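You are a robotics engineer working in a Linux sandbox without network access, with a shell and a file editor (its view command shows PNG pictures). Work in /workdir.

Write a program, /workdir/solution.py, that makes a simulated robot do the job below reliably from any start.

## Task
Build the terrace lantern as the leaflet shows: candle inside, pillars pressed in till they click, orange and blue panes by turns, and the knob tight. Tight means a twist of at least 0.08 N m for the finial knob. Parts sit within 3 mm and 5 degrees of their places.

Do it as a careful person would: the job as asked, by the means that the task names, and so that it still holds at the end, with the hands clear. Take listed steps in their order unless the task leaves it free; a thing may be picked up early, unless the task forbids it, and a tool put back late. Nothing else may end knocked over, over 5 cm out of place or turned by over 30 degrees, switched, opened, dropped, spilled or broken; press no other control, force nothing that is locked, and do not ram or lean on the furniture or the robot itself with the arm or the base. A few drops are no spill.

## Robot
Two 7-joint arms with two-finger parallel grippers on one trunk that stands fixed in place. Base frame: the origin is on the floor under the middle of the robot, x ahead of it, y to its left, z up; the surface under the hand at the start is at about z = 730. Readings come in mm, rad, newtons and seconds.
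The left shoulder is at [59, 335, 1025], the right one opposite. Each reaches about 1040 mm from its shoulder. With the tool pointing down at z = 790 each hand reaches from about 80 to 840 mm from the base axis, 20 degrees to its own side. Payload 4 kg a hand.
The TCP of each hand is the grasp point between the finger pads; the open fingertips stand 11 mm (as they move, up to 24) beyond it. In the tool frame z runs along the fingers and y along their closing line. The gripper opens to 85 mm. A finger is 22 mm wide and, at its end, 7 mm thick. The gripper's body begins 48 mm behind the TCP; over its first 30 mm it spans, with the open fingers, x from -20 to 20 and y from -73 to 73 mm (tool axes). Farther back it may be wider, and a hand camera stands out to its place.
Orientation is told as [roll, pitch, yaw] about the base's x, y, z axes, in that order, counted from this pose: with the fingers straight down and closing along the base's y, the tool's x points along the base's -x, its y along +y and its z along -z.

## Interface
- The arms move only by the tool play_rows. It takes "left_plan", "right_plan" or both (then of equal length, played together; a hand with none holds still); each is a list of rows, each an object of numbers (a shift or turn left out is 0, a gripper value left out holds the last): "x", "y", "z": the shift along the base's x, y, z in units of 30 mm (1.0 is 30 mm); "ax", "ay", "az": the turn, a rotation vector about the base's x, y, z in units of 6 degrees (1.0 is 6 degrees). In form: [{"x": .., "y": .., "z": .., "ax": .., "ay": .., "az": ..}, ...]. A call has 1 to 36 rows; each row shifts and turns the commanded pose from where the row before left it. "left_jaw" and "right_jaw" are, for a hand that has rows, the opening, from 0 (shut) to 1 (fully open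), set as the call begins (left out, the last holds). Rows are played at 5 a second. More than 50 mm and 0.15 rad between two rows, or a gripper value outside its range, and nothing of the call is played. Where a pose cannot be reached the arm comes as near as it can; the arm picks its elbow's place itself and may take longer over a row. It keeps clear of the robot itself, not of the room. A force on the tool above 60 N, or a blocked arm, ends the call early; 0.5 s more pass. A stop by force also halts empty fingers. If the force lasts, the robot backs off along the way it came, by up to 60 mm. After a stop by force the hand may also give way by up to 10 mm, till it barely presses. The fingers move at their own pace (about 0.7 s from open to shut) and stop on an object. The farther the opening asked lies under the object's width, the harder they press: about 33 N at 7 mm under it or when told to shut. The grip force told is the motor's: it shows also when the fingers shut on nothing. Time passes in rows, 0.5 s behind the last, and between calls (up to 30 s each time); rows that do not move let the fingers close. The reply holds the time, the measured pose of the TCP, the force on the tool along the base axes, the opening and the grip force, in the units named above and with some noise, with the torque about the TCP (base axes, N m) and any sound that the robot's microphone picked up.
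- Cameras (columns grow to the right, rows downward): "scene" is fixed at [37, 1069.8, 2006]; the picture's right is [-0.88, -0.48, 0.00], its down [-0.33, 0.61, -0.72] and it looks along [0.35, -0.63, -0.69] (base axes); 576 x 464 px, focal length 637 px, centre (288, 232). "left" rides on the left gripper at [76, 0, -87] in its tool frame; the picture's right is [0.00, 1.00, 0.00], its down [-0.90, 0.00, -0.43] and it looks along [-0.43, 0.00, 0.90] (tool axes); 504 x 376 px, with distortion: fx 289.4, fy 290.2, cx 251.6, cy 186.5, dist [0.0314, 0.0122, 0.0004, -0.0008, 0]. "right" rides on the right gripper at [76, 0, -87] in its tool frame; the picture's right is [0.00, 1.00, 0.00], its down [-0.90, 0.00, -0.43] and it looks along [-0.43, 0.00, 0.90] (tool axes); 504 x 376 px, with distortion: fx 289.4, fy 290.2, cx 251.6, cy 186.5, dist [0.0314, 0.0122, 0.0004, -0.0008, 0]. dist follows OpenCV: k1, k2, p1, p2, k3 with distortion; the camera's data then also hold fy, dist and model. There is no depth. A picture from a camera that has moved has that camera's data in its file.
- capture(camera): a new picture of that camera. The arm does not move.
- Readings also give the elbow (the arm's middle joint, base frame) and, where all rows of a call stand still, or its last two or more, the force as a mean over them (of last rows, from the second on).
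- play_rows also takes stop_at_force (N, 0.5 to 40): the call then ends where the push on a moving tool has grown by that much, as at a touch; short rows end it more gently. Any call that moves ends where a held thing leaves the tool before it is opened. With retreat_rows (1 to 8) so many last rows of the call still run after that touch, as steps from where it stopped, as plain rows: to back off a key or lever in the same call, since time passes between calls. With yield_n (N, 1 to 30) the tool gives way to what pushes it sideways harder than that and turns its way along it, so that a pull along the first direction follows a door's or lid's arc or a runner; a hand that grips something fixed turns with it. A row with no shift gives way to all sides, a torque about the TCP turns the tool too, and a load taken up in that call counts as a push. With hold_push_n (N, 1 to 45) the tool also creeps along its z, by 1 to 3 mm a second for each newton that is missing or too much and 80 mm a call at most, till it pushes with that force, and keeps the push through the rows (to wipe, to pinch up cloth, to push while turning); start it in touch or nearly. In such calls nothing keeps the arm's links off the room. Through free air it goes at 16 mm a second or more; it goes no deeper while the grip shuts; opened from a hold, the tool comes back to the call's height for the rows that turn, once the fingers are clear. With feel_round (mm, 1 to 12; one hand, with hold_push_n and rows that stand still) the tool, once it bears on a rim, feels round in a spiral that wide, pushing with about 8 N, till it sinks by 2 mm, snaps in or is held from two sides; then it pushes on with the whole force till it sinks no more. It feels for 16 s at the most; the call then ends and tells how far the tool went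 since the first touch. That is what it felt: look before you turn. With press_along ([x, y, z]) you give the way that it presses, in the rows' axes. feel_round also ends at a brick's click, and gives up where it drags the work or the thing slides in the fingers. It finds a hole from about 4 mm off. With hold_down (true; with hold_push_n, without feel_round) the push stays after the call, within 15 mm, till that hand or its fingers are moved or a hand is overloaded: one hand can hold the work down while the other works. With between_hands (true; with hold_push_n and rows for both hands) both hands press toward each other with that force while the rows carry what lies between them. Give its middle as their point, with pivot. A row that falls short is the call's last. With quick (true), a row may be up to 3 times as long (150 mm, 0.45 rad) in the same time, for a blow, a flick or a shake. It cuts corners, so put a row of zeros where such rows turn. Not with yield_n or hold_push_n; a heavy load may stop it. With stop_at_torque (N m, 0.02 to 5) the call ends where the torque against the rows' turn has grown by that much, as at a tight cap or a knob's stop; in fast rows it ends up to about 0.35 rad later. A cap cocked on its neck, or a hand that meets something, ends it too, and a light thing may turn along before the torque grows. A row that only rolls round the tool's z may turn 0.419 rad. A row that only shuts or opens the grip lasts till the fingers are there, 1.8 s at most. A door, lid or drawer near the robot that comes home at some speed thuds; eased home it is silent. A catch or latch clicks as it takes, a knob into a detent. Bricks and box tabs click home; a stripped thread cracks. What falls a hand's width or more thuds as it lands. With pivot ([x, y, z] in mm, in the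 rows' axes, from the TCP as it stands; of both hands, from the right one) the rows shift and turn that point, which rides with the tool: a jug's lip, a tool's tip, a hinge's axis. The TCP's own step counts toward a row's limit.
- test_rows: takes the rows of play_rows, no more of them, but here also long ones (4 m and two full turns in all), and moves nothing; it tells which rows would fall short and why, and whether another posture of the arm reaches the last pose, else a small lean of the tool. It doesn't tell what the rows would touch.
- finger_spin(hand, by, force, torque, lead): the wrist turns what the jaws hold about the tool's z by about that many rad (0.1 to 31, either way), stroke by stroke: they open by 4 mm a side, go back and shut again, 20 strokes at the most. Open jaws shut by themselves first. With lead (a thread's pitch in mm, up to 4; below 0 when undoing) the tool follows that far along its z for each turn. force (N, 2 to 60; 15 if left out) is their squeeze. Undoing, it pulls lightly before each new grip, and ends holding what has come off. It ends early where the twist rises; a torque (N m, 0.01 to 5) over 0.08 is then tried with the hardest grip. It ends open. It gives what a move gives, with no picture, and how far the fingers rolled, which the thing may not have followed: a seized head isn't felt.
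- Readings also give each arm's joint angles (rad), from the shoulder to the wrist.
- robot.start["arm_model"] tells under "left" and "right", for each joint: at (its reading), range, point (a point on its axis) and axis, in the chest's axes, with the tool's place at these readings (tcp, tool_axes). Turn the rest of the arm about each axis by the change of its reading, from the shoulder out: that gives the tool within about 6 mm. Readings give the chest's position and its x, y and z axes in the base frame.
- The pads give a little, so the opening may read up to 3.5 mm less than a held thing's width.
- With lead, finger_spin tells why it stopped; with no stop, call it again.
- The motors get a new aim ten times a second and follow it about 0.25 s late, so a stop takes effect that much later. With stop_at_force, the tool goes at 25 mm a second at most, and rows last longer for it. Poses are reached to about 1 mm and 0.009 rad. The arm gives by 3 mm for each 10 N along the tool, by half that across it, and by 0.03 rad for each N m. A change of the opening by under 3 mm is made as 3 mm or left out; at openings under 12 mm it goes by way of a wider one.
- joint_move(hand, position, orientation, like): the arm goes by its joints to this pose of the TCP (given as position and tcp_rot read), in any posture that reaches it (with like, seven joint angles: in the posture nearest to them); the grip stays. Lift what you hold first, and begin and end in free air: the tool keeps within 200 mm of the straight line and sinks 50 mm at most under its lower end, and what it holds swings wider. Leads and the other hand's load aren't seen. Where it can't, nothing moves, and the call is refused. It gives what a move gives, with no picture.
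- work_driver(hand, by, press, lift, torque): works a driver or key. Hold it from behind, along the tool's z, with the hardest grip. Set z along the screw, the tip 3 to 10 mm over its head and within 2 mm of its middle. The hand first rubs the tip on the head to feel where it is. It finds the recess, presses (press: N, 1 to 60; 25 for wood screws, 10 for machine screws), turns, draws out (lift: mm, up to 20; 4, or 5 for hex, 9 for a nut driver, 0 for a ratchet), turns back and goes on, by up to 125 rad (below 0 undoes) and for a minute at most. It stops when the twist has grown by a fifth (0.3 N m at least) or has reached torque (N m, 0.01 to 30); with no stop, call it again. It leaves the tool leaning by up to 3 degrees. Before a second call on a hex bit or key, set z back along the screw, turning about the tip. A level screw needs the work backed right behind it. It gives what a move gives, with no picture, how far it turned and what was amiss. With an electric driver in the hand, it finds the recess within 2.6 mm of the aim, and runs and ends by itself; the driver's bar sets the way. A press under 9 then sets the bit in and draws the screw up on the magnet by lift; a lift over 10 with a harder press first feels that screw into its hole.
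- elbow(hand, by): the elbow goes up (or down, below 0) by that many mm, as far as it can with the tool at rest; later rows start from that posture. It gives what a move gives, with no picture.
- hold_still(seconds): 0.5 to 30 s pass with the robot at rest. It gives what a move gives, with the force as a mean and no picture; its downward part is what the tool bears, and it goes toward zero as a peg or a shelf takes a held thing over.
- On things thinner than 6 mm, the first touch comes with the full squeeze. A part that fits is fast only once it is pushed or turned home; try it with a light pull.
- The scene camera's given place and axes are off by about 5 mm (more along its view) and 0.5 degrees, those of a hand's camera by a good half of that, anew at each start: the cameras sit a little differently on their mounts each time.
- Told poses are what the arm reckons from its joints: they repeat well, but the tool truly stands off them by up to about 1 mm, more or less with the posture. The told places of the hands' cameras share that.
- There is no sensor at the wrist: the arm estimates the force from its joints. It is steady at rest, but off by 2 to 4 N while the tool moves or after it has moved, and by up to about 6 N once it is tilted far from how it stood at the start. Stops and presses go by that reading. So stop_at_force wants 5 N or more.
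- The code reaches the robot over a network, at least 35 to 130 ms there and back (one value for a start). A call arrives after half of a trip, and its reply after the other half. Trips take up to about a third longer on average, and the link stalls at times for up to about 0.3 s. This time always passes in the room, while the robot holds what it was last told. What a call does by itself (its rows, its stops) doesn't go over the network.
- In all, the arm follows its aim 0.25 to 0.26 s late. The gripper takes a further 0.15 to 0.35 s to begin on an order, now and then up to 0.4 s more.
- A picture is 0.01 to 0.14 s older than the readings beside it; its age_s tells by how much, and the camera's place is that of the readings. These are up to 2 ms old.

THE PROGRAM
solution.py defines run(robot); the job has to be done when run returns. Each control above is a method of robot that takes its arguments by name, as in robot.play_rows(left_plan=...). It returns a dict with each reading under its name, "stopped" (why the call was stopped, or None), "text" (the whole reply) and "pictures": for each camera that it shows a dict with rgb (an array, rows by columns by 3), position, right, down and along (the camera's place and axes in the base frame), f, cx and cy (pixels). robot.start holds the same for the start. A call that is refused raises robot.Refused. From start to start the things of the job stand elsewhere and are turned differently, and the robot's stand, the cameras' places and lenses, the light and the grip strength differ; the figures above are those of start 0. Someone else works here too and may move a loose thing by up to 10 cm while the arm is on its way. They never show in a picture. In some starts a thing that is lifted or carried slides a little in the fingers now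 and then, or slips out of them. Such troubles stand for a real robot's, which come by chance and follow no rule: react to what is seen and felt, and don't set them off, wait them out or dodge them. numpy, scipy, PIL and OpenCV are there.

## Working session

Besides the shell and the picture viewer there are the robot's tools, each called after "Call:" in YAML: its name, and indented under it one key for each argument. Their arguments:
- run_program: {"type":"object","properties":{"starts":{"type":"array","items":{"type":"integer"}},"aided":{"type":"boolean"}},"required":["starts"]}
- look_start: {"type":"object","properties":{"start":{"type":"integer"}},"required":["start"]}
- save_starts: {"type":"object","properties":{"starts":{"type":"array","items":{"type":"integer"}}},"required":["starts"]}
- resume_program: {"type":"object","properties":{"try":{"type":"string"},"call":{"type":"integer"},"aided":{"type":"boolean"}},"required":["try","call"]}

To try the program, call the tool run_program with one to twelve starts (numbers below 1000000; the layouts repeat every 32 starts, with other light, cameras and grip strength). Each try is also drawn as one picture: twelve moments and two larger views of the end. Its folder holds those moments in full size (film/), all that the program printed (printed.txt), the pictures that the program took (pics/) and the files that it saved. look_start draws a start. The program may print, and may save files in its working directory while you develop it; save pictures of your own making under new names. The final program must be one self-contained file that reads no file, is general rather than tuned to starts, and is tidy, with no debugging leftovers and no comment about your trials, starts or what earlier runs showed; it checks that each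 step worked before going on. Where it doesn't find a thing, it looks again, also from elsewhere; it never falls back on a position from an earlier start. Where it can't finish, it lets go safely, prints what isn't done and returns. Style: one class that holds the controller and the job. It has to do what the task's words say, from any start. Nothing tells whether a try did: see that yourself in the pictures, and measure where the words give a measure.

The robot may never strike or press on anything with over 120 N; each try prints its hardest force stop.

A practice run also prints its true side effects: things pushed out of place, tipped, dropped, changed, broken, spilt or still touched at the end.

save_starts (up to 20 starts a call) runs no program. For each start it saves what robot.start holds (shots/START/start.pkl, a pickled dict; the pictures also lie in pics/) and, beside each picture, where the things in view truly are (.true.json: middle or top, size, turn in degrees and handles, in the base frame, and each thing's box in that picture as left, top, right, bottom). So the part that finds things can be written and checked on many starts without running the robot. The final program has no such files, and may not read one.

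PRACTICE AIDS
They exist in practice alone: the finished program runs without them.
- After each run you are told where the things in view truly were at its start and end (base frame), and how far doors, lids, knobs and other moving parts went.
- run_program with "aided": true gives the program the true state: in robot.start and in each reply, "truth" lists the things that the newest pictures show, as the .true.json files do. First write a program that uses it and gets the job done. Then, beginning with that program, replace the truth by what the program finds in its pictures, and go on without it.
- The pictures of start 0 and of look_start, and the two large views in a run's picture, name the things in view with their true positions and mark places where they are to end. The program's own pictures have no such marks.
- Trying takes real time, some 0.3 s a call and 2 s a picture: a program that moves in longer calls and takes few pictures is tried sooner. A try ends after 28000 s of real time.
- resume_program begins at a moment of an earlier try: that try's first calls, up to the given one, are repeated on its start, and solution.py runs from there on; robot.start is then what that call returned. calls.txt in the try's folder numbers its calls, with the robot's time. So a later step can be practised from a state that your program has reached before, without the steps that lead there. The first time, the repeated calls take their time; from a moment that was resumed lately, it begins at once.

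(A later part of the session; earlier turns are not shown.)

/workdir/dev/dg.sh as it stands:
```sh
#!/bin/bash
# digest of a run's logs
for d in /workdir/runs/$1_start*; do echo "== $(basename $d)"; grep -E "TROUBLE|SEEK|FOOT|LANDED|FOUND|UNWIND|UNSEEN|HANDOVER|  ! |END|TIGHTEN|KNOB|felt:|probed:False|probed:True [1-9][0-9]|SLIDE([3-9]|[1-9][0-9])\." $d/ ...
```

Call:
run_program:
  starts: [256,257,258,259,260,261,262,263,264,265,266,267]

```text
start 256: the program ran to its end; ended at 944 s after 596 calls; force stops 0; side effects: none; picture: runs/031_start256/film.png
truly, at the start (base frame, mm): candle cup middle [699.0, 190.0, 756.0], turned -90.0 degrees; candle middle [699.0, 265.0, 770.0], turned -90.0 degrees; orange glass pane middle [589.0, 280.0, 797.0], turned 0.0 degrees; blue glass pane middle [589.0, 204.0, 797.0], turned 0.0 degrees; orange glass pane middle [589.0, 242.0, 797.0], turned 0.0 degrees; blue glass pane middle [589.0, 166.0, 797.0], turned 0.0 degrees; orange glass pane middle [589.0, 128.0, 797.0], turned 0.0 degrees; blue glass pane middle [589.0, 90.0, 797.0], turned 0.0 degrees; lantern roof middle [762.0, -218.0, 786.0], turned -63.0 degrees; copper cowl middle [508.0, 257.0, 744.0], turned -75.0 degrees; lantern pillar middle [564.0, -145.0, 799.0], turned -90.0 degrees; lantern pillar middle [564.0, -205.0, 799.0], turned -90.0 degrees; lantern pillar middle [564.0, -265.0, 799.0], turned -90.0 degrees; lantern pillar middle [624.0, -145.0, 799.0], turned -90.0 degrees; lantern pillar middle [624.0, -205.0, 799.0], turned -90.0 degrees; lantern pillar middle [624.0, -265.0, 799.0], turned -90.0 degrees
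truly, at the end (base frame, mm): blue glass pane middle [643.0, -9.0, 801.0], turned 89.0 degrees; orange glass pane middle [668.0, -53.0, 801.0], turned -31.0 degrees; blue glass pane middle [717.0, -54.0, 801.0], turned 29.0 degrees; lantern roof middle [693.0, -10.0, 888.0], turned -31.0 degrees; copper cowl middle [693.0, -11.0, 916.0], turned 168.0 degrees; lantern pillar middle [693.0, -68.0, 804.0], turned -76.0 degrees; lantern pillar middle [743.0, -40.0, 804.0], turned -76.0 degrees; finial knob middle [693.0, -10.0, 936.0], turned -52.0 degrees

start 257: the program ran to its end; ended at 706 s after 412 calls; force stops 0; side effects: none; picture: runs/031_start257/film.png
truly, at the start (base frame, mm): candle cup middle [699.0, 190.0, 756.0], turned -90.0 degrees; candle middle [699.0, 265.0, 770.0], turned -90.0 degrees; orange glass pane middle [589.0, 280.0, 797.0], turned 0.0 degrees; blue glass pane middle [589.0, 204.0, 797.0], turned 0.0 degrees; orange glass pane middle [589.0, 242.0, 797.0], turned 0.0 degrees; blue glass pane middle [589.0, 166.0, 797.0], turned 0.0 degrees; orange glass pane middle [589.0, 128.0, 797.0], turned 0.0 degrees; blue glass pane middle [589.0, 90.0, 797.0], turned 0.0 degrees; lantern roof middle [734.0, -225.0, 786.0], turned -90.0 degrees; copper cowl middle [521.0, -99.0, 749.0], turned 0.0 degrees; lantern pillar middle [564.0, -145.0, 799.0], turned -90.0 degrees; lantern pillar middle [564.0, -205.0, 799.0], turned -90.0 degrees; lantern pillar middle [564.0, -265.0, 799.0], turned -90.0 degrees; lantern pillar middle [624.0, -145.0, 799.0], turned -90.0 degrees; lantern pillar middle [624.0, -205.0, 799.0], turned -90.0 degrees; lantern pillar middle [624.0, -265.0, 799.0], turned -90.0 degrees
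truly, at the end (base frame, mm): candle cup middle [694.0, -11.0, 760.0], turned -75.0 degrees; candle middle [695.0, -11.0, 778.0], turned -107.0 degrees; orange glass pane middle [669.0, 33.0, 801.0], turned 30.0 degrees; blue glass pane middle [589.0, 204.0, 797.0], turned 0.0 degrees; orange glass pane middle [747.0, -13.0, 817.0], turned 90.0 degrees; blue glass pane middle [589.0, 166.0, 797.0], turned 0.0 degrees; orange glass pane middle [849.0, -2.0, 744.0], turned -92.0 degrees; blue glass pane middle [589.0, 90.0, 797.0], turned 0.0 degrees; lantern roof middle [734.0, -225.0, 786.0], turned -90.0 degrees; copper cowl middle [521.0, -99.0, 749.0], turned 0.0 degrees; lantern pillar middle [745.0, 18.0, 804.0], turned -76.0 degrees; lantern pillar middle [695.0, 47.0, 804.0], turned -76.0 degrees; lantern pillar middle [644.0, 19.0, 804.0], turned -75.0 degrees; lantern pillar middle [694.0, -69.0, 804.0], turned -91.0 degrees; lantern pillar middle [744.0, -40.0, 804.0], turned -91.0 degrees; lantern pillar middle [644.0, -39.0, 804.0], turned -91.0 degrees
Not done: orange pane, blue pane, blue pane, blue pane, roof, cowl, knob, tightening the knob (there is no clear way to bring the orange pane).

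start 258: the program ran to its end; ended at 1035 s after 643 calls; force stops 0; side effects: none; picture: runs/031_start258/film.png
truly, at the start (base frame, mm): candle cup middle [699.0, 190.0, 756.0], turned -90.0 degrees; candle middle [746.0, 296.0, 770.0], turned -178.0 degrees; orange glass pane middle [589.0, 280.0, 797.0], turned 0.0 degrees; blue glass pane middle [589.0, 204.0, 797.0], turned 0.0 degrees; orange glass pane middle [589.0, 242.0, 797.0], turned 0.0 degrees; blue glass pane middle [589.0, 166.0, 797.0], turned 0.0 degrees; orange glass pane middle [589.0, 128.0, 797.0], turned 0.0 degrees; blue glass pane middle [589.0, 90.0, 797.0], turned 0.0 degrees; lantern roof middle [777.0, -259.0, 786.0], turned 85.0 degrees; copper cowl middle [699.0, 115.0, 749.0], turned -90.0 degrees; lantern pillar middle [564.0, -145.0, 799.0], turned -90.0 degrees; lantern pillar middle [564.0, -205.0, 799.0], turned -90.0 degrees; lantern pillar middle [564.0, -265.0, 799.0], turned -90.0 degrees; lantern pillar middle [624.0, -145.0, 799.0], turned -90.0 degrees; lantern pillar middle [624.0, -205.0, 799.0], turned -90.0 degrees; lantern pillar middle [624.0, -265.0, 799.0], turned -90.0 degrees
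truly, at the end (base frame, mm): orange glass pane middle [668.0, -54.0, 801.0], turned -32.0 degrees; blue glass pane middle [717.0, -55.0, 801.0], turned 29.0 degrees; lantern roof middle [694.0, -11.0, 888.0], turned 89.0 degrees; copper cowl middle [694.0, -11.0, 916.0], turned -93.0 degrees; lantern pillar middle [744.0, -41.0, 804.0], turned -90.0 degrees; lantern pillar middle [693.0, -68.0, 804.0], turned -91.0 degrees; finial knob middle [694.0, -11.0, 936.0], turned 22.0 degrees

start 259: the program ran to its end; ended at 996 s after 625 calls; force stops 0; side effects: none; picture: runs/031_start259/film.png
truly, at the start (base frame, mm): candle cup middle [583.0, 113.0, 756.0], turned 152.0 degrees; candle middle [670.0, 446.0, 770.0], turned -91.0 degrees; orange glass pane middle [589.0, 430.0, 797.0], turned 0.0 degrees; blue glass pane middle [589.0, 354.0, 797.0], turned 0.0 degrees; orange glass pane middle [589.0, 392.0, 797.0], turned 0.0 degrees; blue glass pane middle [589.0, 316.0, 797.0], turned 0.0 degrees; orange glass pane middle [589.0, 278.0, 797.0], turned 0.0 degrees; blue glass pane middle [589.0, 240.0, 797.0], turned 0.0 degrees; lantern roof middle [734.0, -120.0, 786.0], turned 58.0 degrees; copper cowl middle [526.0, 290.0, 749.0], turned 78.0 degrees; lantern pillar middle [564.0, 5.0, 799.0], turned -90.0 degrees; lantern pillar middle [564.0, -55.0, 799.0], turned -90.0 degrees; lantern pillar middle [564.0, -115.0, 799.0], turned -90.0 degrees; lantern pillar middle [624.0, 5.0, 799.0], turned -90.0 degrees; lantern pillar middle [624.0, -55.0, 799.0], turned -90.0 degrees; lantern pillar middle [624.0, -115.0, 799.0], turned -90.0 degrees
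truly, at the end (base frame, mm): blue glass pane middle [644.0, 139.0, 801.0], turned -89.0 degrees; orange glass pane middle [669.0, 96.0, 801.0], turned -29.0 degrees; blue glass pane middle [719.0, 97.0, 801.0], turned 31.0 degrees; lantern roof middle [694.0, 140.0, 888.0], turned 93.0 degrees; copper cowl middle [694.0, 140.0, 916.0], turned 66.0 degrees; lantern pillar middle [744.0, 112.0, 804.0], turned -58.0 degrees; lantern pillar middle [695.0, 82.0, 804.0], turned -89.0 degrees; lantern pillar middle [644.0, 110.0, 804.0], turned -74.0 degrees; lantern pillar middle [643.0, 168.0, 804.0], turned -74.0 degrees; finial knob middle [694.0, 140.0, 936.0], turned 28.0 degrees

start 260: the program ran to its end; ended at 866 s after 537 calls; force stops 0; side effects: none; picture: runs/031_start260/film.png
truly, at the start (base frame, mm): candle cup middle [520.0, 31.0, 756.0], turned 83.0 degrees; candle middle [699.0, 215.0, 770.0], turned -90.0 degrees; orange glass pane middle [589.0, 230.0, 797.0], turned 0.0 degrees; blue glass pane middle [589.0, 154.0, 797.0], turned 0.0 degrees; orange glass pane middle [589.0, 192.0, 797.0], turned 0.0 degrees; blue glass pane middle [589.0, 116.0, 797.0], turned 0.0 degrees; orange glass pane middle [589.0, 78.0, 797.0], turned 0.0 degrees; blue glass pane middle [589.0, 40.0, 797.0], turned 0.0 degrees; lantern roof middle [734.0, -275.0, 786.0], turned -90.0 degrees; copper cowl middle [510.0, -161.0, 745.0], turned 51.0 degrees; lantern pillar middle [564.0, -195.0, 799.0], turned -90.0 degrees; lantern pillar middle [564.0, -255.0, 799.0], turned -90.0 degrees; lantern pillar middle [564.0, -315.0, 799.0], turned -90.0 degrees; lantern pillar middle [624.0, -195.0, 799.0], turned -90.0 degrees; lantern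 pillar middle [624.0, -255.0, 799.0], turned -90.0 degrees; lantern pillar middle [624.0, -315.0, 799.0], turned -90.0 degrees
truly, at the end (base frame, mm): candle middle [694.0, -60.0, 778.0], turned -106.0 degrees; orange glass pane middle [668.0, -103.0, 801.0], turned -32.0 degrees; blue glass pane middle [644.0, -59.0, 801.0], turned 88.0 degrees; orange glass pane middle [671.0, -16.0, 801.0], turned 28.0 degrees; blue glass pane middle [721.0, -17.0, 801.0], turned -32.0 degrees; orange glass pane middle [744.0, -61.0, 801.0], turned 88.0 degrees; blue glass pane middle [718.0, -104.0, 801.0], turned 28.0 degrees; lantern roof middle [694.0, -60.0, 888.0], turned -90.0 degrees; copper cowl middle [694.0, -59.0, 916.0], turned 75.0 degrees; lantern pillar middle [643.0, -88.0, 804.0], turned -92.0 degrees; lantern pillar middle [645.0, -30.0, 804.0], turned -107.0 degrees; lantern pillar middle [696.0, -2.0, 804.0], turned -92.0 degrees; lantern pillar middle [743.0, -90.0, 804.0], turned -92.0 degrees; lantern pillar middle [745.0, -32.0, 804.0], turned -92.0 degrees; finial knob middle [694.0, -60.0, 936.0], turned 144.0 degrees

start 261: the program ran to its end; ended at 943 s after 607 calls; force stops 0; side effects: none; picture: runs/031_start261/film.png
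truly, at the start (base frame, mm): candle cup middle [509.0, 269.0, 750.0], turned -168.0 degrees; candle middle [699.0, 315.0, 770.0], turned -90.0 degrees; orange glass pane middle [589.0, 330.0, 797.0], turned 0.0 degrees; blue glass pane middle [589.0, 254.0, 797.0], turned 0.0 degrees; orange glass pane middle [589.0, 292.0, 797.0], turned 0.0 degrees; blue glass pane middle [589.0, 216.0, 797.0], turned 0.0 degrees; orange glass pane middle [589.0, 178.0, 797.0], turned 0.0 degrees; blue glass pane middle [589.0, 140.0, 797.0], turned 0.0 degrees; lantern roof middle [750.0, -206.0, 786.0], turned -71.0 degrees; copper cowl middle [510.0, 123.0, 745.0], turned 143.0 degrees; lantern pillar middle [564.0, -95.0, 799.0], turned -90.0 degrees; lantern pillar middle [564.0, -155.0, 799.0], turned -90.0 degrees; lantern pillar middle [564.0, -215.0, 799.0], turned -90.0 degrees; lantern pillar middle [624.0, -95.0, 799.0], turned -90.0 degrees; lantern pillar middle [624.0, -155.0, 799.0], turned -90.0 degrees; lantern pillar middle [624.0, -215.0, 799.0], turned -90.0 degrees
truly, at the end (base frame, mm): blue glass pane middle [643.0, 40.0, 801.0], turned -90.0 degrees; orange glass pane middle [669.0, 84.0, 801.0], turned 29.0 degrees; blue glass pane middle [719.0, 83.0, 801.0], turned -31.0 degrees; lantern roof middle [693.0, 40.0, 888.0], turned -29.0 degrees; copper cowl middle [693.0, 40.0, 916.0], turned -165.0 degrees; lantern pillar middle [694.0, 98.0, 804.0], turned -76.0 degrees; lantern pillar middle [744.0, 68.0, 804.0], turned -91.0 degrees; lantern pillar middle [644.0, 69.0, 804.0], turned -91.0 degrees; lantern pillar middle [643.0, 11.0, 804.0], turned -90.0 degrees; finial knob middle [693.0, 40.0, 936.0], turned 50.0 degrees

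start 262: the program ran to its end; ended at 772 s after 453 calls; force stops 0; side effects: none; picture: runs/031_start262/film.png
truly, at the start (base frame, mm): candle cup middle [521.0, 159.0, 756.0], turned -148.0 degrees; candle middle [699.0, 265.0, 770.0], turned -90.0 degrees; orange glass pane middle [589.0, 280.0, 797.0], turned 0.0 degrees; blue glass pane middle [589.0, 204.0, 797.0], turned 0.0 degrees; orange glass pane middle [589.0, 242.0, 797.0], turned 0.0 degrees; blue glass pane middle [589.0, 166.0, 797.0], turned 0.0 degrees; orange glass pane middle [589.0, 128.0, 797.0], turned 0.0 degrees; blue glass pane middle [589.0, 90.0, 797.0], turned 0.0 degrees; lantern roof middle [768.0, -244.0, 786.0], turned -176.0 degrees; copper cowl middle [802.0, -57.0, 749.0], turned 25.0 degrees; lantern pillar middle [564.0, -145.0, 799.0], turned -90.0 degrees; lantern pillar middle [564.0, -205.0, 799.0], turned -90.0 degrees; lantern pillar middle [564.0, -265.0, 799.0], turned -90.0 degrees; lantern pillar middle [624.0, -145.0, 799.0], turned -90.0 degrees; lantern pillar middle [624.0, -205.0, 799.0], turned -90.0 degrees; lantern pillar middle [624.0, -265.0, 799.0], turned -90.0 degrees
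truly, at the end (base frame, mm): candle cup middle [694.0, -10.0, 760.0], turned -135.0 degrees; candle middle [694.0, -10.0, 778.0], turned -107.0 degrees; orange glass pane middle [589.0, 280.0, 797.0], turned 0.0 degrees; blue glass pane middle [589.0, 204.0, 797.0], turned 0.0 degrees; orange glass pane middle [789.0, -10.0, 760.0], turned 90.0 degrees; blue glass pane middle [589.0, 166.0, 797.0], turned 0.0 degrees; orange glass pane middle [770.0, -9.0, 761.0], turned -89.0 degrees; blue glass pane middle [589.0, 90.0, 797.0], turned 0.0 degrees; lantern roof middle [768.0, -244.0, 786.0], turned -176.0 degrees; copper cowl middle [571.0, -24.0, 749.0], turned 52.0 degrees; lantern pillar middle [745.0, 19.0, 804.0], turned -75.0 degrees; lantern pillar middle [694.0, -68.0, 804.0], turned -75.0 degrees; lantern pillar middle [644.0, -39.0, 804.0], turned -75.0 degrees; lantern pillar middle [695.0, 48.0, 804.0], turned -91.0 degrees; lantern pillar middle [744.0, -39.0, 804.0], turned -76.0 degrees; lantern pillar middle [644.0, 19.0, 804.0], turned -94.0 degrees
Not done: orange pane, orange pane, orange pane, blue pane, blue pane, blue pane, roof, cowl, knob, tightening the knob (the orange pane is not to be seen).

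start 263: the program ran to its end; ended at 1031 s after 670 calls; force stops 0; side effects: none; picture: runs/031_start263/film.png
truly, at the start (base frame, mm): candle cup middle [593.0, 66.0, 756.0], turned 105.0 degrees; candle middle [749.0, 315.0, 770.0], turned -90.0 degrees; orange glass pane middle [639.0, 330.0, 797.0], turned 0.0 degrees; blue glass pane middle [639.0, 254.0, 797.0], turned 0.0 degrees; orange glass pane middle [639.0, 292.0, 797.0], turned 0.0 degrees; blue glass pane middle [639.0, 216.0, 797.0], turned 0.0 degrees; orange glass pane middle [639.0, 178.0, 797.0], turned 0.0 degrees; blue glass pane middle [639.0, 140.0, 797.0], turned 0.0 degrees; lantern roof middle [768.0, -181.0, 786.0], turned -77.0 degrees; copper cowl middle [565.0, 150.0, 748.0], turned -94.0 degrees; lantern pillar middle [614.0, -95.0, 799.0], turned -90.0 degrees; lantern pillar middle [614.0, -155.0, 799.0], turned -90.0 degrees; lantern pillar middle [614.0, -215.0, 799.0], turned -90.0 degrees; lantern pillar middle [674.0, -95.0, 799.0], turned -90.0 degrees; lantern pillar middle [674.0, -155.0, 799.0], turned -90.0 degrees; lantern pillar middle [674.0, -215.0, 799.0], turned -90.0 degrees
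truly, at the end (base frame, mm): orange glass pane middle [718.0, 84.0, 801.0], turned 30.0 degrees; blue glass pane middle [768.0, 84.0, 801.0], turned -30.0 degrees; lantern roof middle [743.0, 40.0, 888.0], turned -28.0 degrees; copper cowl middle [743.0, 40.0, 916.0], turned -116.0 degrees; lantern pillar middle [743.0, 98.0, 804.0], turned -90.0 degrees; lantern pillar middle [793.0, 69.0, 804.0], turned -75.0 degrees; lantern pillar middle [693.0, 69.0, 804.0], turned -75.0 degrees; finial knob middle [743.0, 40.0, 936.0], turned 29.0 degrees

start 264: the program ran to its end; ended at 891 s after 547 calls; force stops 0; side effects: none; picture: runs/031_start264/film.png
truly, at the start (base frame, mm): candle cup middle [571.0, 251.0, 756.0], turned -35.0 degrees; candle middle [826.0, 395.0, 770.0], turned -69.0 degrees; orange glass pane middle [639.0, 380.0, 797.0], turned 0.0 degrees; blue glass pane middle [639.0, 304.0, 797.0], turned 0.0 degrees; orange glass pane middle [639.0, 342.0, 797.0], turned 0.0 degrees; blue glass pane middle [639.0, 266.0, 797.0], turned 0.0 degrees; orange glass pane middle [639.0, 228.0, 797.0], turned 0.0 degrees; blue glass pane middle [639.0, 190.0, 797.0], turned 0.0 degrees; lantern roof middle [795.0, -127.0, 786.0], turned 2.0 degrees; copper cowl middle [749.0, 215.0, 749.0], turned -90.0 degrees; lantern pillar middle [614.0, -45.0, 799.0], turned -90.0 degrees; lantern pillar middle [614.0, -105.0, 799.0], turned -90.0 degrees; lantern pillar middle [614.0, -165.0, 799.0], turned -90.0 degrees; lantern pillar middle [674.0, -45.0, 799.0], turned -90.0 degrees; lantern pillar middle [674.0, -105.0, 799.0], turned -90.0 degrees; lantern pillar middle [674.0, -165.0, 799.0], turned -90.0 degrees
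truly, at the end (base frame, mm): orange glass pane middle [720.0, 134.0, 801.0], turned 29.0 degrees; blue glass pane middle [694.0, 90.0, 801.0], turned -91.0 degrees; blue glass pane middle [770.0, 132.0, 801.0], turned -31.0 degrees; lantern roof middle [744.0, 89.0, 888.0], turned 27.0 degrees; copper cowl middle [744.0, 89.0, 916.0], turned -89.0 degrees; lantern pillar middle [795.0, 117.0, 804.0], turned -86.0 degrees; lantern pillar middle [745.0, 147.0, 804.0], turned -77.0 degrees; lantern pillar middle [693.0, 61.0, 804.0], turned -76.0 degrees; lantern pillar middle [694.0, 119.0, 804.0], turned -61.0 degrees; finial knob middle [744.0, 89.0, 936.0], turned 99.0 degrees

start 265: the program ran to its end; ended at 952 s after 616 calls; force stops 0; side effects: none; picture: runs/031_start265/film.png
truly, at the start (base frame, mm): candle cup middle [749.0, 240.0, 756.0], turned -90.0 degrees; candle middle [749.0, 315.0, 770.0], turned -90.0 degrees; orange glass pane middle [639.0, 330.0, 797.0], turned 0.0 degrees; blue glass pane middle [639.0, 254.0, 797.0], turned 0.0 degrees; orange glass pane middle [639.0, 292.0, 797.0], turned 0.0 degrees; blue glass pane middle [639.0, 216.0, 797.0], turned 0.0 degrees; orange glass pane middle [639.0, 178.0, 797.0], turned 0.0 degrees; blue glass pane middle [639.0, 140.0, 797.0], turned 0.0 degrees; lantern roof middle [784.0, -175.0, 786.0], turned -90.0 degrees; copper cowl middle [749.0, 165.0, 749.0], turned -90.0 degrees; lantern pillar middle [614.0, -95.0, 799.0], turned -90.0 degrees; lantern pillar middle [614.0, -155.0, 799.0], turned -90.0 degrees; lantern pillar middle [614.0, -215.0, 799.0], turned -90.0 degrees; lantern pillar middle [674.0, -95.0, 799.0], turned -90.0 degrees; lantern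 pillar middle [674.0, -155.0, 799.0], turned -90.0 degrees; lantern pillar middle [674.0, -215.0, 799.0], turned -90.0 degrees
truly, at the end (base frame, mm): orange glass pane middle [720.0, 84.0, 801.0], turned 29.0 degrees; blue glass pane middle [693.0, 42.0, 801.0], turned -91.0 degrees; blue glass pane middle [770.0, 83.0, 801.0], turned -31.0 degrees; lantern roof middle [744.0, 40.0, 888.0], turned -93.0 degrees; copper cowl middle [743.0, 40.0, 916.0], turned -95.0 degrees; lantern pillar middle [745.0, 98.0, 804.0], turned -91.0 degrees; lantern pillar middle [694.0, 70.0, 804.0], turned -76.0 degrees; lantern pillar middle [794.0, 68.0, 804.0], turned -92.0 degrees; lantern pillar middle [693.0, 12.0, 804.0], turned -76.0 degrees; finial knob middle [744.0, 40.0, 936.0], turned 141.0 degrees

start 266: the program ran to its end; ended at 875 s after 529 calls; force stops 0; side effects: none; picture: runs/031_start266/film.png
truly, at the start (base frame, mm): candle cup middle [544.0, 91.0, 756.0], turned -164.0 degrees; candle middle [699.0, 365.0, 770.0], turned -90.0 degrees; orange glass pane middle [589.0, 380.0, 797.0], turned 0.0 degrees; blue glass pane middle [589.0, 304.0, 797.0], turned 0.0 degrees; orange glass pane middle [589.0, 342.0, 797.0], turned 0.0 degrees; blue glass pane middle [589.0, 266.0, 797.0], turned 0.0 degrees; orange glass pane middle [589.0, 228.0, 797.0], turned 0.0 degrees; blue glass pane middle [589.0, 190.0, 797.0], turned 0.0 degrees; lantern roof middle [747.0, -162.0, 786.0], turned 39.0 degrees; copper cowl middle [699.0, 215.0, 749.0], turned -90.0 degrees; lantern pillar middle [564.0, -45.0, 799.0], turned -90.0 degrees; lantern pillar middle [564.0, -105.0, 799.0], turned -90.0 degrees; lantern pillar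 middle [564.0, -165.0, 799.0], turned -90.0 degrees; lantern pillar middle [624.0, -45.0, 799.0], turned -90.0 degrees; lantern pillar middle [624.0, -105.0, 799.0], turned -90.0 degrees; lantern pillar middle [624.0, -165.0, 799.0], turned -90.0 degrees
truly, at the end (base frame, mm): blue glass pane middle [644.0, 90.0, 801.0], turned -90.0 degrees; blue glass pane middle [719.0, 46.0, 801.0], turned 30.0 degrees; orange glass pane middle [668.0, 47.0, 801.0], turned -30.0 degrees; lantern roof middle [694.0, 90.0, 888.0], turned 32.0 degrees; copper cowl middle [694.0, 90.0, 916.0], turned -89.0 degrees; lantern pillar middle [644.0, 61.0, 804.0], turned -90.0 degrees; lantern pillar middle [744.0, 61.0, 804.0], turned -90.0 degrees; lantern pillar middle [694.0, 32.0, 804.0], turned -91.0 degrees; lantern pillar middle [644.0, 119.0, 804.0], turned -90.0 degrees; finial knob middle [694.0, 90.0, 936.0], turned 25.0 degrees

start 267: the program ran to its end; ended at 894 s after 558 calls; force stops 0; side effects: none; picture: runs/031_start267/film.png
truly, at the start (base frame, mm): candle cup middle [699.0, 190.0, 756.0], turned -90.0 degrees; candle middle [699.0, 265.0, 770.0], turned -90.0 degrees; orange glass pane middle [589.0, 280.0, 797.0], turned 0.0 degrees; blue glass pane middle [589.0, 204.0, 797.0], turned 0.0 degrees; orange glass pane middle [589.0, 242.0, 797.0], turned 0.0 degrees; blue glass pane middle [589.0, 166.0, 797.0], turned 0.0 degrees; orange glass pane middle [589.0, 128.0, 797.0], turned 0.0 degrees; blue glass pane middle [589.0, 90.0, 797.0], turned 0.0 degrees; lantern roof middle [738.0, -264.0, 786.0], turned -113.0 degrees; copper cowl middle [806.0, -57.0, 749.0], turned 1.0 degrees; lantern pillar middle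 [564.0, -145.0, 799.0], turned -90.0 degrees; lantern pillar middle [564.0, -205.0, 799.0], turned -90.0 degrees; lantern pillar middle [564.0, -265.0, 799.0], turned -90.0 degrees; lantern pillar middle [624.0, -145.0, 799.0], turned -90.0 degrees; lantern pillar middle [624.0, -205.0, 799.0], turned -90.0 degrees; lantern pillar middle [624.0, -265.0, 799.0], turned -90.0 degrees
truly, at the end (base frame, mm): candle cup middle [695.0, -10.0, 760.0], turned -76.0 degrees; candle middle [694.0, -10.0, 778.0], turned -106.0 degrees; orange glass pane middle [671.0, 34.0, 801.0], turned 28.0 degrees; blue glass pane middle [644.0, -9.0, 801.0], turned 88.0 degrees; orange glass pane middle [668.0, -53.0, 801.0], turned -32.0 degrees; blue glass pane middle [717.0, -55.0, 801.0], turned 28.0 degrees; orange glass pane middle [745.0, -11.0, 801.0], turned 88.0 degrees; blue glass pane middle [721.0, 32.0, 801.0], turned -32.0 degrees; lantern roof middle [694.0, -10.0, 888.0], turned -93.0 degrees; copper cowl middle [695.0, -10.0, 916.0], turned -2.0 degrees; lantern pillar middle [696.0, 48.0, 804.0], turned -76.0 degrees; lantern pillar middle [645.0, 20.0, 804.0], turned -76.0 degrees; lantern pillar middle [692.0, -68.0, 804.0], turned -92.0 degrees; lantern pillar middle [743.0, -41.0, 804.0], turned -92.0 degrees; lantern pillar middle [643.0, -38.0, 804.0], turned -92.0 degrees; finial knob middle [694.0, -10.0, 936.0], turned 79.0 degrees
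```

```bash
cd /workdir/dev && ./dg.sh 031 200 | head -150
```

```text
== 031_start256
282     ! r [639.7  17.1 830.1]  went since the first touch: [-0.3, 0.0, -0.9]', 'heard: snap'
286 pill r30/20>30/20 #23 d[ 0.7 -0.5] s0.74 gap9.9/33N at[ 0.5 -0.1 10.7] #24 SLIDE1.2 RIM[ 0.5 -0.1 10.7] felt:True c end[ 0.4  0.1 -0.3]
327 oran r0/40>90/40 #25 d[0.6 1.4] s0.86 gap2.6/28N at[ 0.6 -0.3 15.8] #26 SLIDE1.7 RIM[ 0.6 -0.3 15.8] probed:True 15s end[ 0.6 -0.4 -0.1]
449 blue r0/30>30/30 #30 d[ 0.7 -0. ] s1.00 gap2.6/28N at[-0.   0.3 21.4] #31 SLIDE6.5 RIM[-0.   0.3 21.4] probed:True 14s end[-0.5 -0.1  6.1]
574   SEEK knob [559.77312226 -81.24243043 757.        ] #38
580   FOUND [ 591. -119.  757.] y262 t90 s1.00
580 knob r70/45>-120/-45 #37 UNSEEN
643 knob r0/50>-180/-40 #41 d[-1.7  7.1] s0.98 gap24.1/33N flip #42 under[-0.2  0.4] #43 KNOB[ 1.1 -0.2 -0.3] at[ 0.2 -0.1  1.1] end[ 0.2 -0.1  1.1] flip
938 TIGHTEN right 20 120 #44 .#................##!!#!#
944 END cpu 27
== 031_start257
386   SEEK orange pane [716.8 -23.7 889.8] #29
392   FOUND [776. -15. 760.] y355 t104 s0.93
392 TROUBLE oranE r89/25>-0/25 #24 d[0.1 0.6] s0.99 gap45.6/29N #25 FOOT[-1.8 -0.3  0. ] at[ 0.5  0.3 15.8] RIM[ 0.5  0.3 15.8] probed:True 45s end[ 1.5 -2.2 11.3] LANDED:False RECOVER gap85.2 at[717.
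529 TROUBLE oran l0/45>-90/45 #31 d[-0.1  2. ] s0.96 gap2.9/24N at[-0.2  0.3 19. ] #32 SLIDE2.1 RIM[-0.2  0.3 19. ] probed:False 91s RECOVER gap2.9 at[745.  -3. 870.] #33 d[0.4 0.2] s0.96 the orange p
609 oranE l-89/25>-0/25 #34 d[-0.5  2.1] s0.99 gap45.6/30N #35 FOOT[-0.1 -0.4  0. ] at[ 1.   0.3 19.5] RIM[ 1.   0.3 19.5] probed:True 45s end[ 3.1 -2.6 15.6] LANDED:True
639   SEEK orange pane [775.66229477 -15.44369332 759.87146658] #38
646   FOUND [849.  -2. 743.] y-2 t103 s0.92
646   SEEK orange pane [848.58800088  -2.3619057  742.74753126] #40
653   FOUND [848.  -3. 746.] y358 t104 s0.92
653   SEEK orange pane [848.27963997  -2.55725638 745.62847858] #42
660   FOUND [848.  -2. 747.] y178 t75 s0.92
660   SEEK orange pane [848.02360481  -2.39177104 747.01581933] #44
669   FOUND [848.  -2. 745.] y-2 t104 s0.91
669   SEEK orange pane [848.10995818  -2.25691429 745.21446704] #46
677   FOUND [848.  -2. 746.] y178 t75 s0.92
677   SEEK orange pane [848.06980235  -2.45400826 746.19281296] #48
685   FOUND [848.  -2. 746.] y358 t105 s0.92
685   SEEK orange pane [848.04758318  -2.46015795 746.48525691] #50
694   FOUND [848.  -2. 746.] y178 t75 s0.91
694   SEEK orange pane [848.01215295  -2.39223242 746.26547028] #52
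700   FOUND [848.  -2. 745.] y178 t76 s0.91
706 END cpu 52
== 031_start258
100   SEEK candle [746.18253975 294.96362221 770.        ] #18
105   FOUND [668. 262. 770.] y0 t0 s0.94
105 cand l0/20>-30/20 #17 UNSEEN
193     ! r [742.6 -41.1 831.2]  went since the first touch: [0.1, 0.0, -0.9]', 'heard: snap'
196 pill r14/20>15/20 #22 d[1.2 0.8] s0.75 gap9.7/33N at[ 0.3  0.4 10.2] #23 SLIDE0.7 RIM[ 0.3  0.4 10.2] felt:True c end[ 0.6  0.1 -0.9]
240     ! r [741.5  17.1 831.1]  went since the first touch: [-0.4, 1.2, -0.7]']
243 pill r14/20>30/20 #24 d[3.4 0.2] s0.80 gap9.7/32N at[-0.2 -0.3  9.5] #25 SLIDE0.6 RIM[-0.2 -0.3  9.5] felt:True c end[-0.5  0.8 -1.2]
330     ! r [641.2 -41.1 829.7]  went since the first touch: [-1.0, 0.4, -1.1]', 'heard: snap'
334 pill r44/20>30/20 #28 d[1.2 0.3] s0.69 gap9.7/33N at[ 0.3  1.2 10.4] #29 SLIDE2.0 RIM[ 0.3  1.2 10.4] felt:True c end[-0.6  1.3 -0.5]
402 oranE r89/25>0/25 #31 d[-0.2  1.2] s0.99 gap45.5/33N #32 FOOT[-0.4 -0.2 -0. ] at[ 0.2  0.7 15.3] RIM[ 0.2  0.7 15.3] probed:True 8s end[ 0.1 -0.  10. ] LANDED:True
585 blue r-0/30>90/30 #38 d[-0.4 -0.3] s0.97 gap2.9/28N at[ 0.5 -0.3 17.2] #39 SLIDE0.0 RIM[ 0.5 -0.3 17.2] probed:True 38s end[-1.   0.8  1.3]
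678 knob l-30/50>120/-40 #43 d[ 1.8 -1.3] s1.00 gap23.5/32N flip #44 under[ 0.9 -1.1] #45 KNOB[-1.2 -0.2  0.5] at[-0.3  0.8  0.4] end[-0.3  0.8  0.4] flip
1028 TIGHTEN right 20 120 #46 .#..........#....#.###!!!#!!!#
1034 END cpu 27
== 031_start259
429     ! l [585.1 239.6 956.4] ['stopped in row 4 (left hand): the held thing left the tool
433   SEEK blue pane [585.1 239.6 956.4] #30
449   FOUND [588. 278. 798.] y269 t131 s0.92
449 TROUBLE blue l-0/20>-30/20 #28 d[ 1.1 -0.6] s1.00 gap2.8/20N RECOVER gap0.0 at[585. 240. 956.] LANDED:False #29 UNSEEN stopped in row 4 (left hand): the held thing left the tool
509 ~blue r89/40>-120/-91 #36 d[-0.3  0.6] s0.79 gap45.3/25N HANDOVER l-30/30>-30/30 flip #37 d[0.3 0.5] s0.95 gap3.1/20N flip at[ 0.4 -0.2 -0.4] end[ 0.4 -0.2 -0.4]
651 knob l-30/50>135/-40 #43 d[-0.9  0.8] s1.00 gap23.6/25N flip #44 under[0.4 0.1] #45 KNOB[ 1.3 -0.5 -0.3] at[ 0.6 -0.1  0.8] end[ 0.6 -0.1  0.8] flip
990 TIGHTEN left 15 120 #46 ..#..........#..#.#.##!!!.!!#!
996 END cpu 32
== 031_start260
580 knob r76/50>-120/-40 #35 d[-1.3  0.9] s0.95 gap23.5/35N flip #36 under[ 1.2 -0.2] #37 KNOB[ 0.4 -0.1  0.4] at[-0.4  0.5 -0. ] end[-0.4  0.5 -0. ] flip
860 TIGHTEN right 15 120 #38 ...................#!##
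866 END cpu 24
== 031_start261
449 blue l1/35>30/35 #29 d[-0.4  0.3] s1.00 gap2.8/36N at[ 0.7  0.3 22.2] #30 SLIDE5.8 RIM[ 0.7  0.3 22.2] probed:True 15s end[ 0.1 -0.3  7.2]
617 knob r0/50>180/-40 #37 d[-0.8 -3. ] s1.00 gap23.7/41N flip #38 under[-0.7  0.7] #39 KNOB[-2.   0.  -4.2] at[ 0.3 -0.2  0.2] end[ 0.3 -0.2  0.2] flip
937 TIGHTEN left 15 120 #40 .......#..........#!!#!!#!!!!!
943 END cpu 27
== 031_start262
334     ! r [639.7  18.9 832.3]  went since the first touch: [-0.3, 3.2, -12.1]'
340 pill r30/20>30/20 #24 d[ 0.2 -0.5] s0.74 gap9.9/24N at[ 0.3 -0.6 12.2] #25 SLIDE1.7 RIM[ 0.3 -0.6 12.2] felt:True  F16:2c end[ 2.1  1.7 -2.5]
394   SEEK orange pane [715.8 -22.  889.3] #31
399   FOUND [774. -13. 759.] y-1 t104 s0.92
399 TROUBLE oranE r89/25>0/25 #26 d[ 0.  -0.1] s0.76 gap45.6/24N #27 FOOT[-0.5  0.1  0.2] at[-0.1  0.2 16.2] RIM[-0.1  0.2 16.2] probed:True 14s end[-2.1 -0.5 10.5] LANDED:False RECOVER gap85.3 at[716
533 TROUBLE oran l1/45>-90/45 #33 d[-0.1  1.7] s0.97 gap2.8/19N at[ 1.5  0.1 18.9] #34 SLIDE1.4 RIM[ 1.5  0.1 18.9] probed:False 89s RECOVER gap2.8 at[747.  -2. 869.] #35 d[ 0.1 -0.1] s0.97 the orange
663 TROUBLE oran l1/45>-90/45 #36 d[-0.7  1.9] s0.97 gap2.8/19N at[-0.3  0.1 24.7] #37 SLIDE7.4 RIM[-0.3  0.1 24.7] probed:False 90s RECOVER gap2.8 at[745.  -3. 875.] #38 d[-1.1  0.3] s0.96 the orange
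720   SEEK orange pane [716.4   5.3 889.8] #44
767 TROUBLE oranE l-90/25>0/25 #39 d[1.1 0.8] s0.96 gap45.6/24N #40 FOOT[ 1.1 -0.  -0.1] at[-0.4 -0.2 22.6] RIM[-0.4 -0.2 22.6] probed:True 14s end[-1.9 -0.6  9.3] LANDED:False RECOVER gap85.3 at[716.
772 END cpu 39
== 031_start263
52   SEEK candle None #16
86   FOUND [748. 316. 770.] y0 t0 s1.00
106   SEEK cup [590.3  66.9 776.1] #24
110   FOUND [642.  92. 756.] y0 t0 s1.00
110 TROUBLE cup l0/20>-15/20 #22 d[-1.7  0.4] s1.00 gap27.3/0N RECOVER gap27.3 at[590.  67. 776.] LANDED:False #23 UNSEEN the cup is not in the fingers
384 pill r15/20>30/20 #34 d[ 1.2 -0.4] s0.73 gap9.6/29N at[ 0.6  0.1 10.9] #35 SLIDE11.9  F16:2c end[0.6 0.4 9.3]
418 oranE l-90/30>0/30 #36 d[-0.9  1.9] s1.00 gap45.5/29N #37 FOOT[ 1.2  1.  -0.1] at[ 0.5  0.3 10.6] end[ 0.5  0.3 10.6] LANDED:True
561     ! r [ 764.4 -181.8  919.8] ['stopped in row 4 (right hand): the held thing left the tool
566 TROUBLE roof r27/25>15/25 #44 d[-1.1  2. ] s1.00 gap28.1/28N RECOVER gap15.9 at[ 764. -182.  920.] LANDED:False #45 d[3.2 0.2] s1.00 stopped in row 4 (right hand): the held thing left the tool
683 knob l-30/50>120/-40 #50 d[-0.9  2. ] s1.00 gap23.5/29N flip #51 under[2.1 1.5] #52 KNOB[ 1.5 -0.4 -0.8] at[-0.2 -0.8  1.3] end[-0.2 -0.8  1.3] flip
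1025 TIGHTEN left 25 90 #53 ..#................#....##!.!!#!#
1030 END cpu 29
== 031_start264
112     ! l [743.4  90.  781.7]  went since the first touch: [-1.9, 1.0, -0.3]']
116 cup l-15/12>-15/12 #16 d[-0.8  0.5] s0.97 gap39.1/28N at[0.6 0.  3.9] #17 SLIDE2.0 RIM[0.6 0.  3.9] felt:True end[0.2 0.9 1.4]
351 oranE l-92/25>0/25 #25 d[-0.3  1.9] s0.89 gap45.5/28N #26 FOOT[ 0.4 -1.4 -0.1] at[-0.3 -0.3 11.4] end[-0.3 -0.3 11.4] LANDED:True
495 blue l0/20>-90/20 #32 d[-1.  -0.7] s1.00 gap2.9/24N at[ 0.7  0.1 15.8] #33 SLIDE2.9 RIM[ 0.7  0.1 15.8] probed:True 15s end[ 1.1  0.7 -0.2]
590 knob l-9/50>-165/-40 #37 d[-0.6  0.4] s0.97 gap23.5/29N flip #38 under[ 0.6 -1.1] #39 KNOB[ 1.3  0.7 -0.7] at[0.8 0.5 1.6] #40 SLIDE1.0 end[0.8 0.5 1.6] flip
885 TIGHTEN left 25 120 #41 ..............#.....!#.#
891 END cpu 23
== 031_start265
53   SEEK candle None #16
82   FOUND [749. 315. 770.] y0 t0 s0.94
348 oranE l-91/30>-0/30 #30 d[-1.   2.3] s0.99 gap45.5/28N #31 FOOT[ 0.7 -0.5  0. ] at[-0.1  0.2 11.6] end[-0.1  0.2 11.6] LANDED:True
413 oran l1/20>-30/20 #35 d[-2.1  2.3] s0.96 gap2.8/23N at[ 0.1  0.4 16.1] #36 SLIDE-0.9 RIM[ 0.1  0.4 16.1] probed:True 10s end[ 1.6 -0.6  0.2]
590 knob r84/50>-120/-40 #43 d[-1.7 -0.6] s0.98 gap23.7/27N flip #44 under[1.2 1.4] #45 KNOB[-1.6  0.2  0.1] at[ 0.1 -0.7  0.8] end[ 0.1 -0.7  0.8] flip
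946 TIGHTEN left 25 90 #46 .......................##!##!.!!.
952 END cpu 25
== 031_start266
261 pill l-30/20>-30/20 #22 d[0.9 0.6] s0.80 gap9.9/31N at[ 0.7 -0.   7.2] #23 SLIDE8.4  F16:-1c end[ 0.7 -0.4  6.1]
476   SEEK roof [ 747.25076754 -162.22825442  786.        ] #33
481   FOUND [705. -91. 786.] y72 t0 s0.92
481 roof r39/20>30/20 #32 UNSEEN
575 knob l-32/50>135/-40 #38 d[-1.2 -1.2] s0.98 gap23.5/30N flip #39 under[1.2 0.7] #40 KNOB[-1.7 -0.3 -1.1] at[-0.2 -0.4  1.3] end[-0.2 -0.4  1.3] flip
869 TIGHTEN left 15 120 #41 ...#..#............!###
875 END cpu 24
== 031_start267
298     ! l [637.2  20.3 831.2]  went since the first touch: [-1.3, -0.4, -0.7]']
301 pill l-45/25>-30/25 #23 d[-1.1  0.4] s0.91 gap9.6/38N at[ 0.2 -0.3 10.5] #24 SLIDE-1.6 RIM[ 0.2 -0.3 10.5] felt:True c end[-0.6 -0.9 -0.7]
368 oran r-0/40>90/40 #26 d[0.1 1.1] s0.97 gap2.9/33N at[ 1.1 -0.  15.7] #27 SLIDE1.6 RIM[ 1.1 -0.  15.7] probed:True 10s end[ 0.7  1.5 -0.3]
595 knob r-5/50>180/-40 #37 d[0.7 2. ] s1.00 gap23.7/38N flip #38 under[1.2 0.2] #39 KNOB[ 1.1 -0.1  0.4] at[-0.  -0.1  0.4] end[-0.  -0.1  0.4] flip
888 TIGHTEN right 20 120 #40 ...................####.
894 END cpu 24
```

```bash
cd /workdir/dev && cat h2.py; cat dg.sh; cat x6.py; grep -n "" ../runs/031_start257/calls.txt | sed -n '1,3p'; awk '$0 ~ /capture/' ../runs/031_start257/calls.txt | sed -n '24,30p'; echo; awk '$0 ~ /capture/' ../runs/031_start262/calls.txt | sed -n '26,31p'
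```

```text
from off import *
def sh(s,r='018'): return pickle.load(open(f'/workdir/runs/{r}_start{s}/shots.pkl','rb'))
def vw(L,S,i):
    d=S[i]
    for j in range(i):
        if S[j]['hand']==d['hand'] and j<16: L.develop(S[j]['hand'],S[j]['shot'],S[j]['pose'],S[j]['gap']) if j in(0,7,14) else 0
    L.mounts[d['hand']]=d['mount']; v=L.develop(d['hand'],d['shot'],d['pose'],d['gap'])
    s=d['shot']; v.rgb=cv2.undistort(s['rgb'],v.lens,np.array(s['dist'],float)); v.pose=d['pose']; v.gap=d['gap']; return v
def show(L,v,parts,k=3,box=None,m=None):
    im=v.rgb.copy() if m is None else (np.dstack([v.maps[m]*(0.4+0.6*v.free)]*3)*255).astype(np.uint8)
    im=cv2.resize(im,None,fx=k,fy=k,interpolation=cv2.INTER_CUBIC); M=L.projection(v); allp=[]
    for p,c in zip(parts,[(0,255,0),(255,0,255),(0,255,255),(255,255,0)]*9):
        P,_=L.outline(M,[placed(p,x) for x in p.pieces],4); uv=(L.project(M,P)+0.5)*k; allp.append(uv)
        for u in uv: cv2.circle(im,(int(u[0]),int(u[1])),1,c,-1)
    c=np.vstack(allp).mean(0).astype(int); w,h=box or (150,220)
    im=cv2.copyMakeBorder(im,h,h,w,w,0); return im[c[1]:c[1]+2*h,c[0]:c[0]+2*w]
if __name__=='__main__':
    ims=[]
    for s,i,pl in((1,36,(589,242)),(109,40,(639,292)),(101,43,(589,292))):
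        L=lantern(); v=vw(L,sh(s),i); g=model('orange pane',pl,90); 
        best=max((L.fit(model('orange pane',(pl[0],pl[1]+dy),90),[v],(8,5,3,2.5)) for dy in(-38,0,38)),key=lambda p:p.score-0.01*abs((p.place-v.pose[0])[1])); print(best.place,best.yaw,best.score)
        g=model('orange pane',(pl[0],best.place[1]),90)
        ims+=[show(L,v,[g,best],box=(110,220)),show(L,v,[g,best],m='orange',box=(110,220))]
    save('a.png',np.hstack(ims))
#!/bin/bash
# digest of a run's logs
for d in /workdir/runs/$1_start*; do echo "== $(basename $d)"; grep -E "TROUBLE|SEEK|FOOT|LANDED|FOUND|UNWIND|UNSEEN|HANDOVER|  ! |END|TIGHTEN|KNOB|felt:|probed:False|probed:True [1-9][0-9]|SLIDE([3-9]|[1-9][0-9])\." $d/log.txt | grep -v "row 1 (row 1" | sed -E 's/ q-?[0-9.,-]+//g; s/ true\[[^ ]* [^ ]* [^ ]* [0-9]+\)\]//; s/ held\[[^]]*\]//g; s/; the commanded pose is now the.*//; s/out of reach, approached as far as the arm can/OOR/; s/ .1 is at the.*//; s/..(left|right) joints allow[^"]*", .the (left|right) tool//; s/, .stopped in row 2.*//' | cut -c1-${2:-200}; done

class X6(Dev):
    def ranked(s,parts):
        parts=list(parts); s.fits=parts; return Lantern.ranked(parts)
    def build(s,goals):
        for g in goals[2:4]+goals[8:10]:
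            for k in range(3):
                p=s.next_move([g,goals[-1]]); s.carry(p)
                if any(g is q for q in s.fixed): break
            if 'pane' in g.kind:
                r=s.landed(p,g.place); s.say('LANDED',r,[('%.2f'%f.score,(f.place-g.place)[:2].round(1),round(f.yaw-g.yaw,1)) for f in s.fits],'#%d'%(len(s.shots)-1))
def run(robot):
    X6(robot).run()
1:1 3.2 s play_rows
2:2 5.4 s play_rows
3:3 8.7 s play_rows
166 283.0 s capture
180 307.7 s capture
190 322.7 s capture
230 377.2 s capture
235 383.2 s capture
237 386.3 s capture
239 389.0 s capture

206 328.1 s capture
213 343.5 s capture
224 359.1 s capture
245 384.7 s capture
250 390.7 s capture
252 393.6 s capture
```

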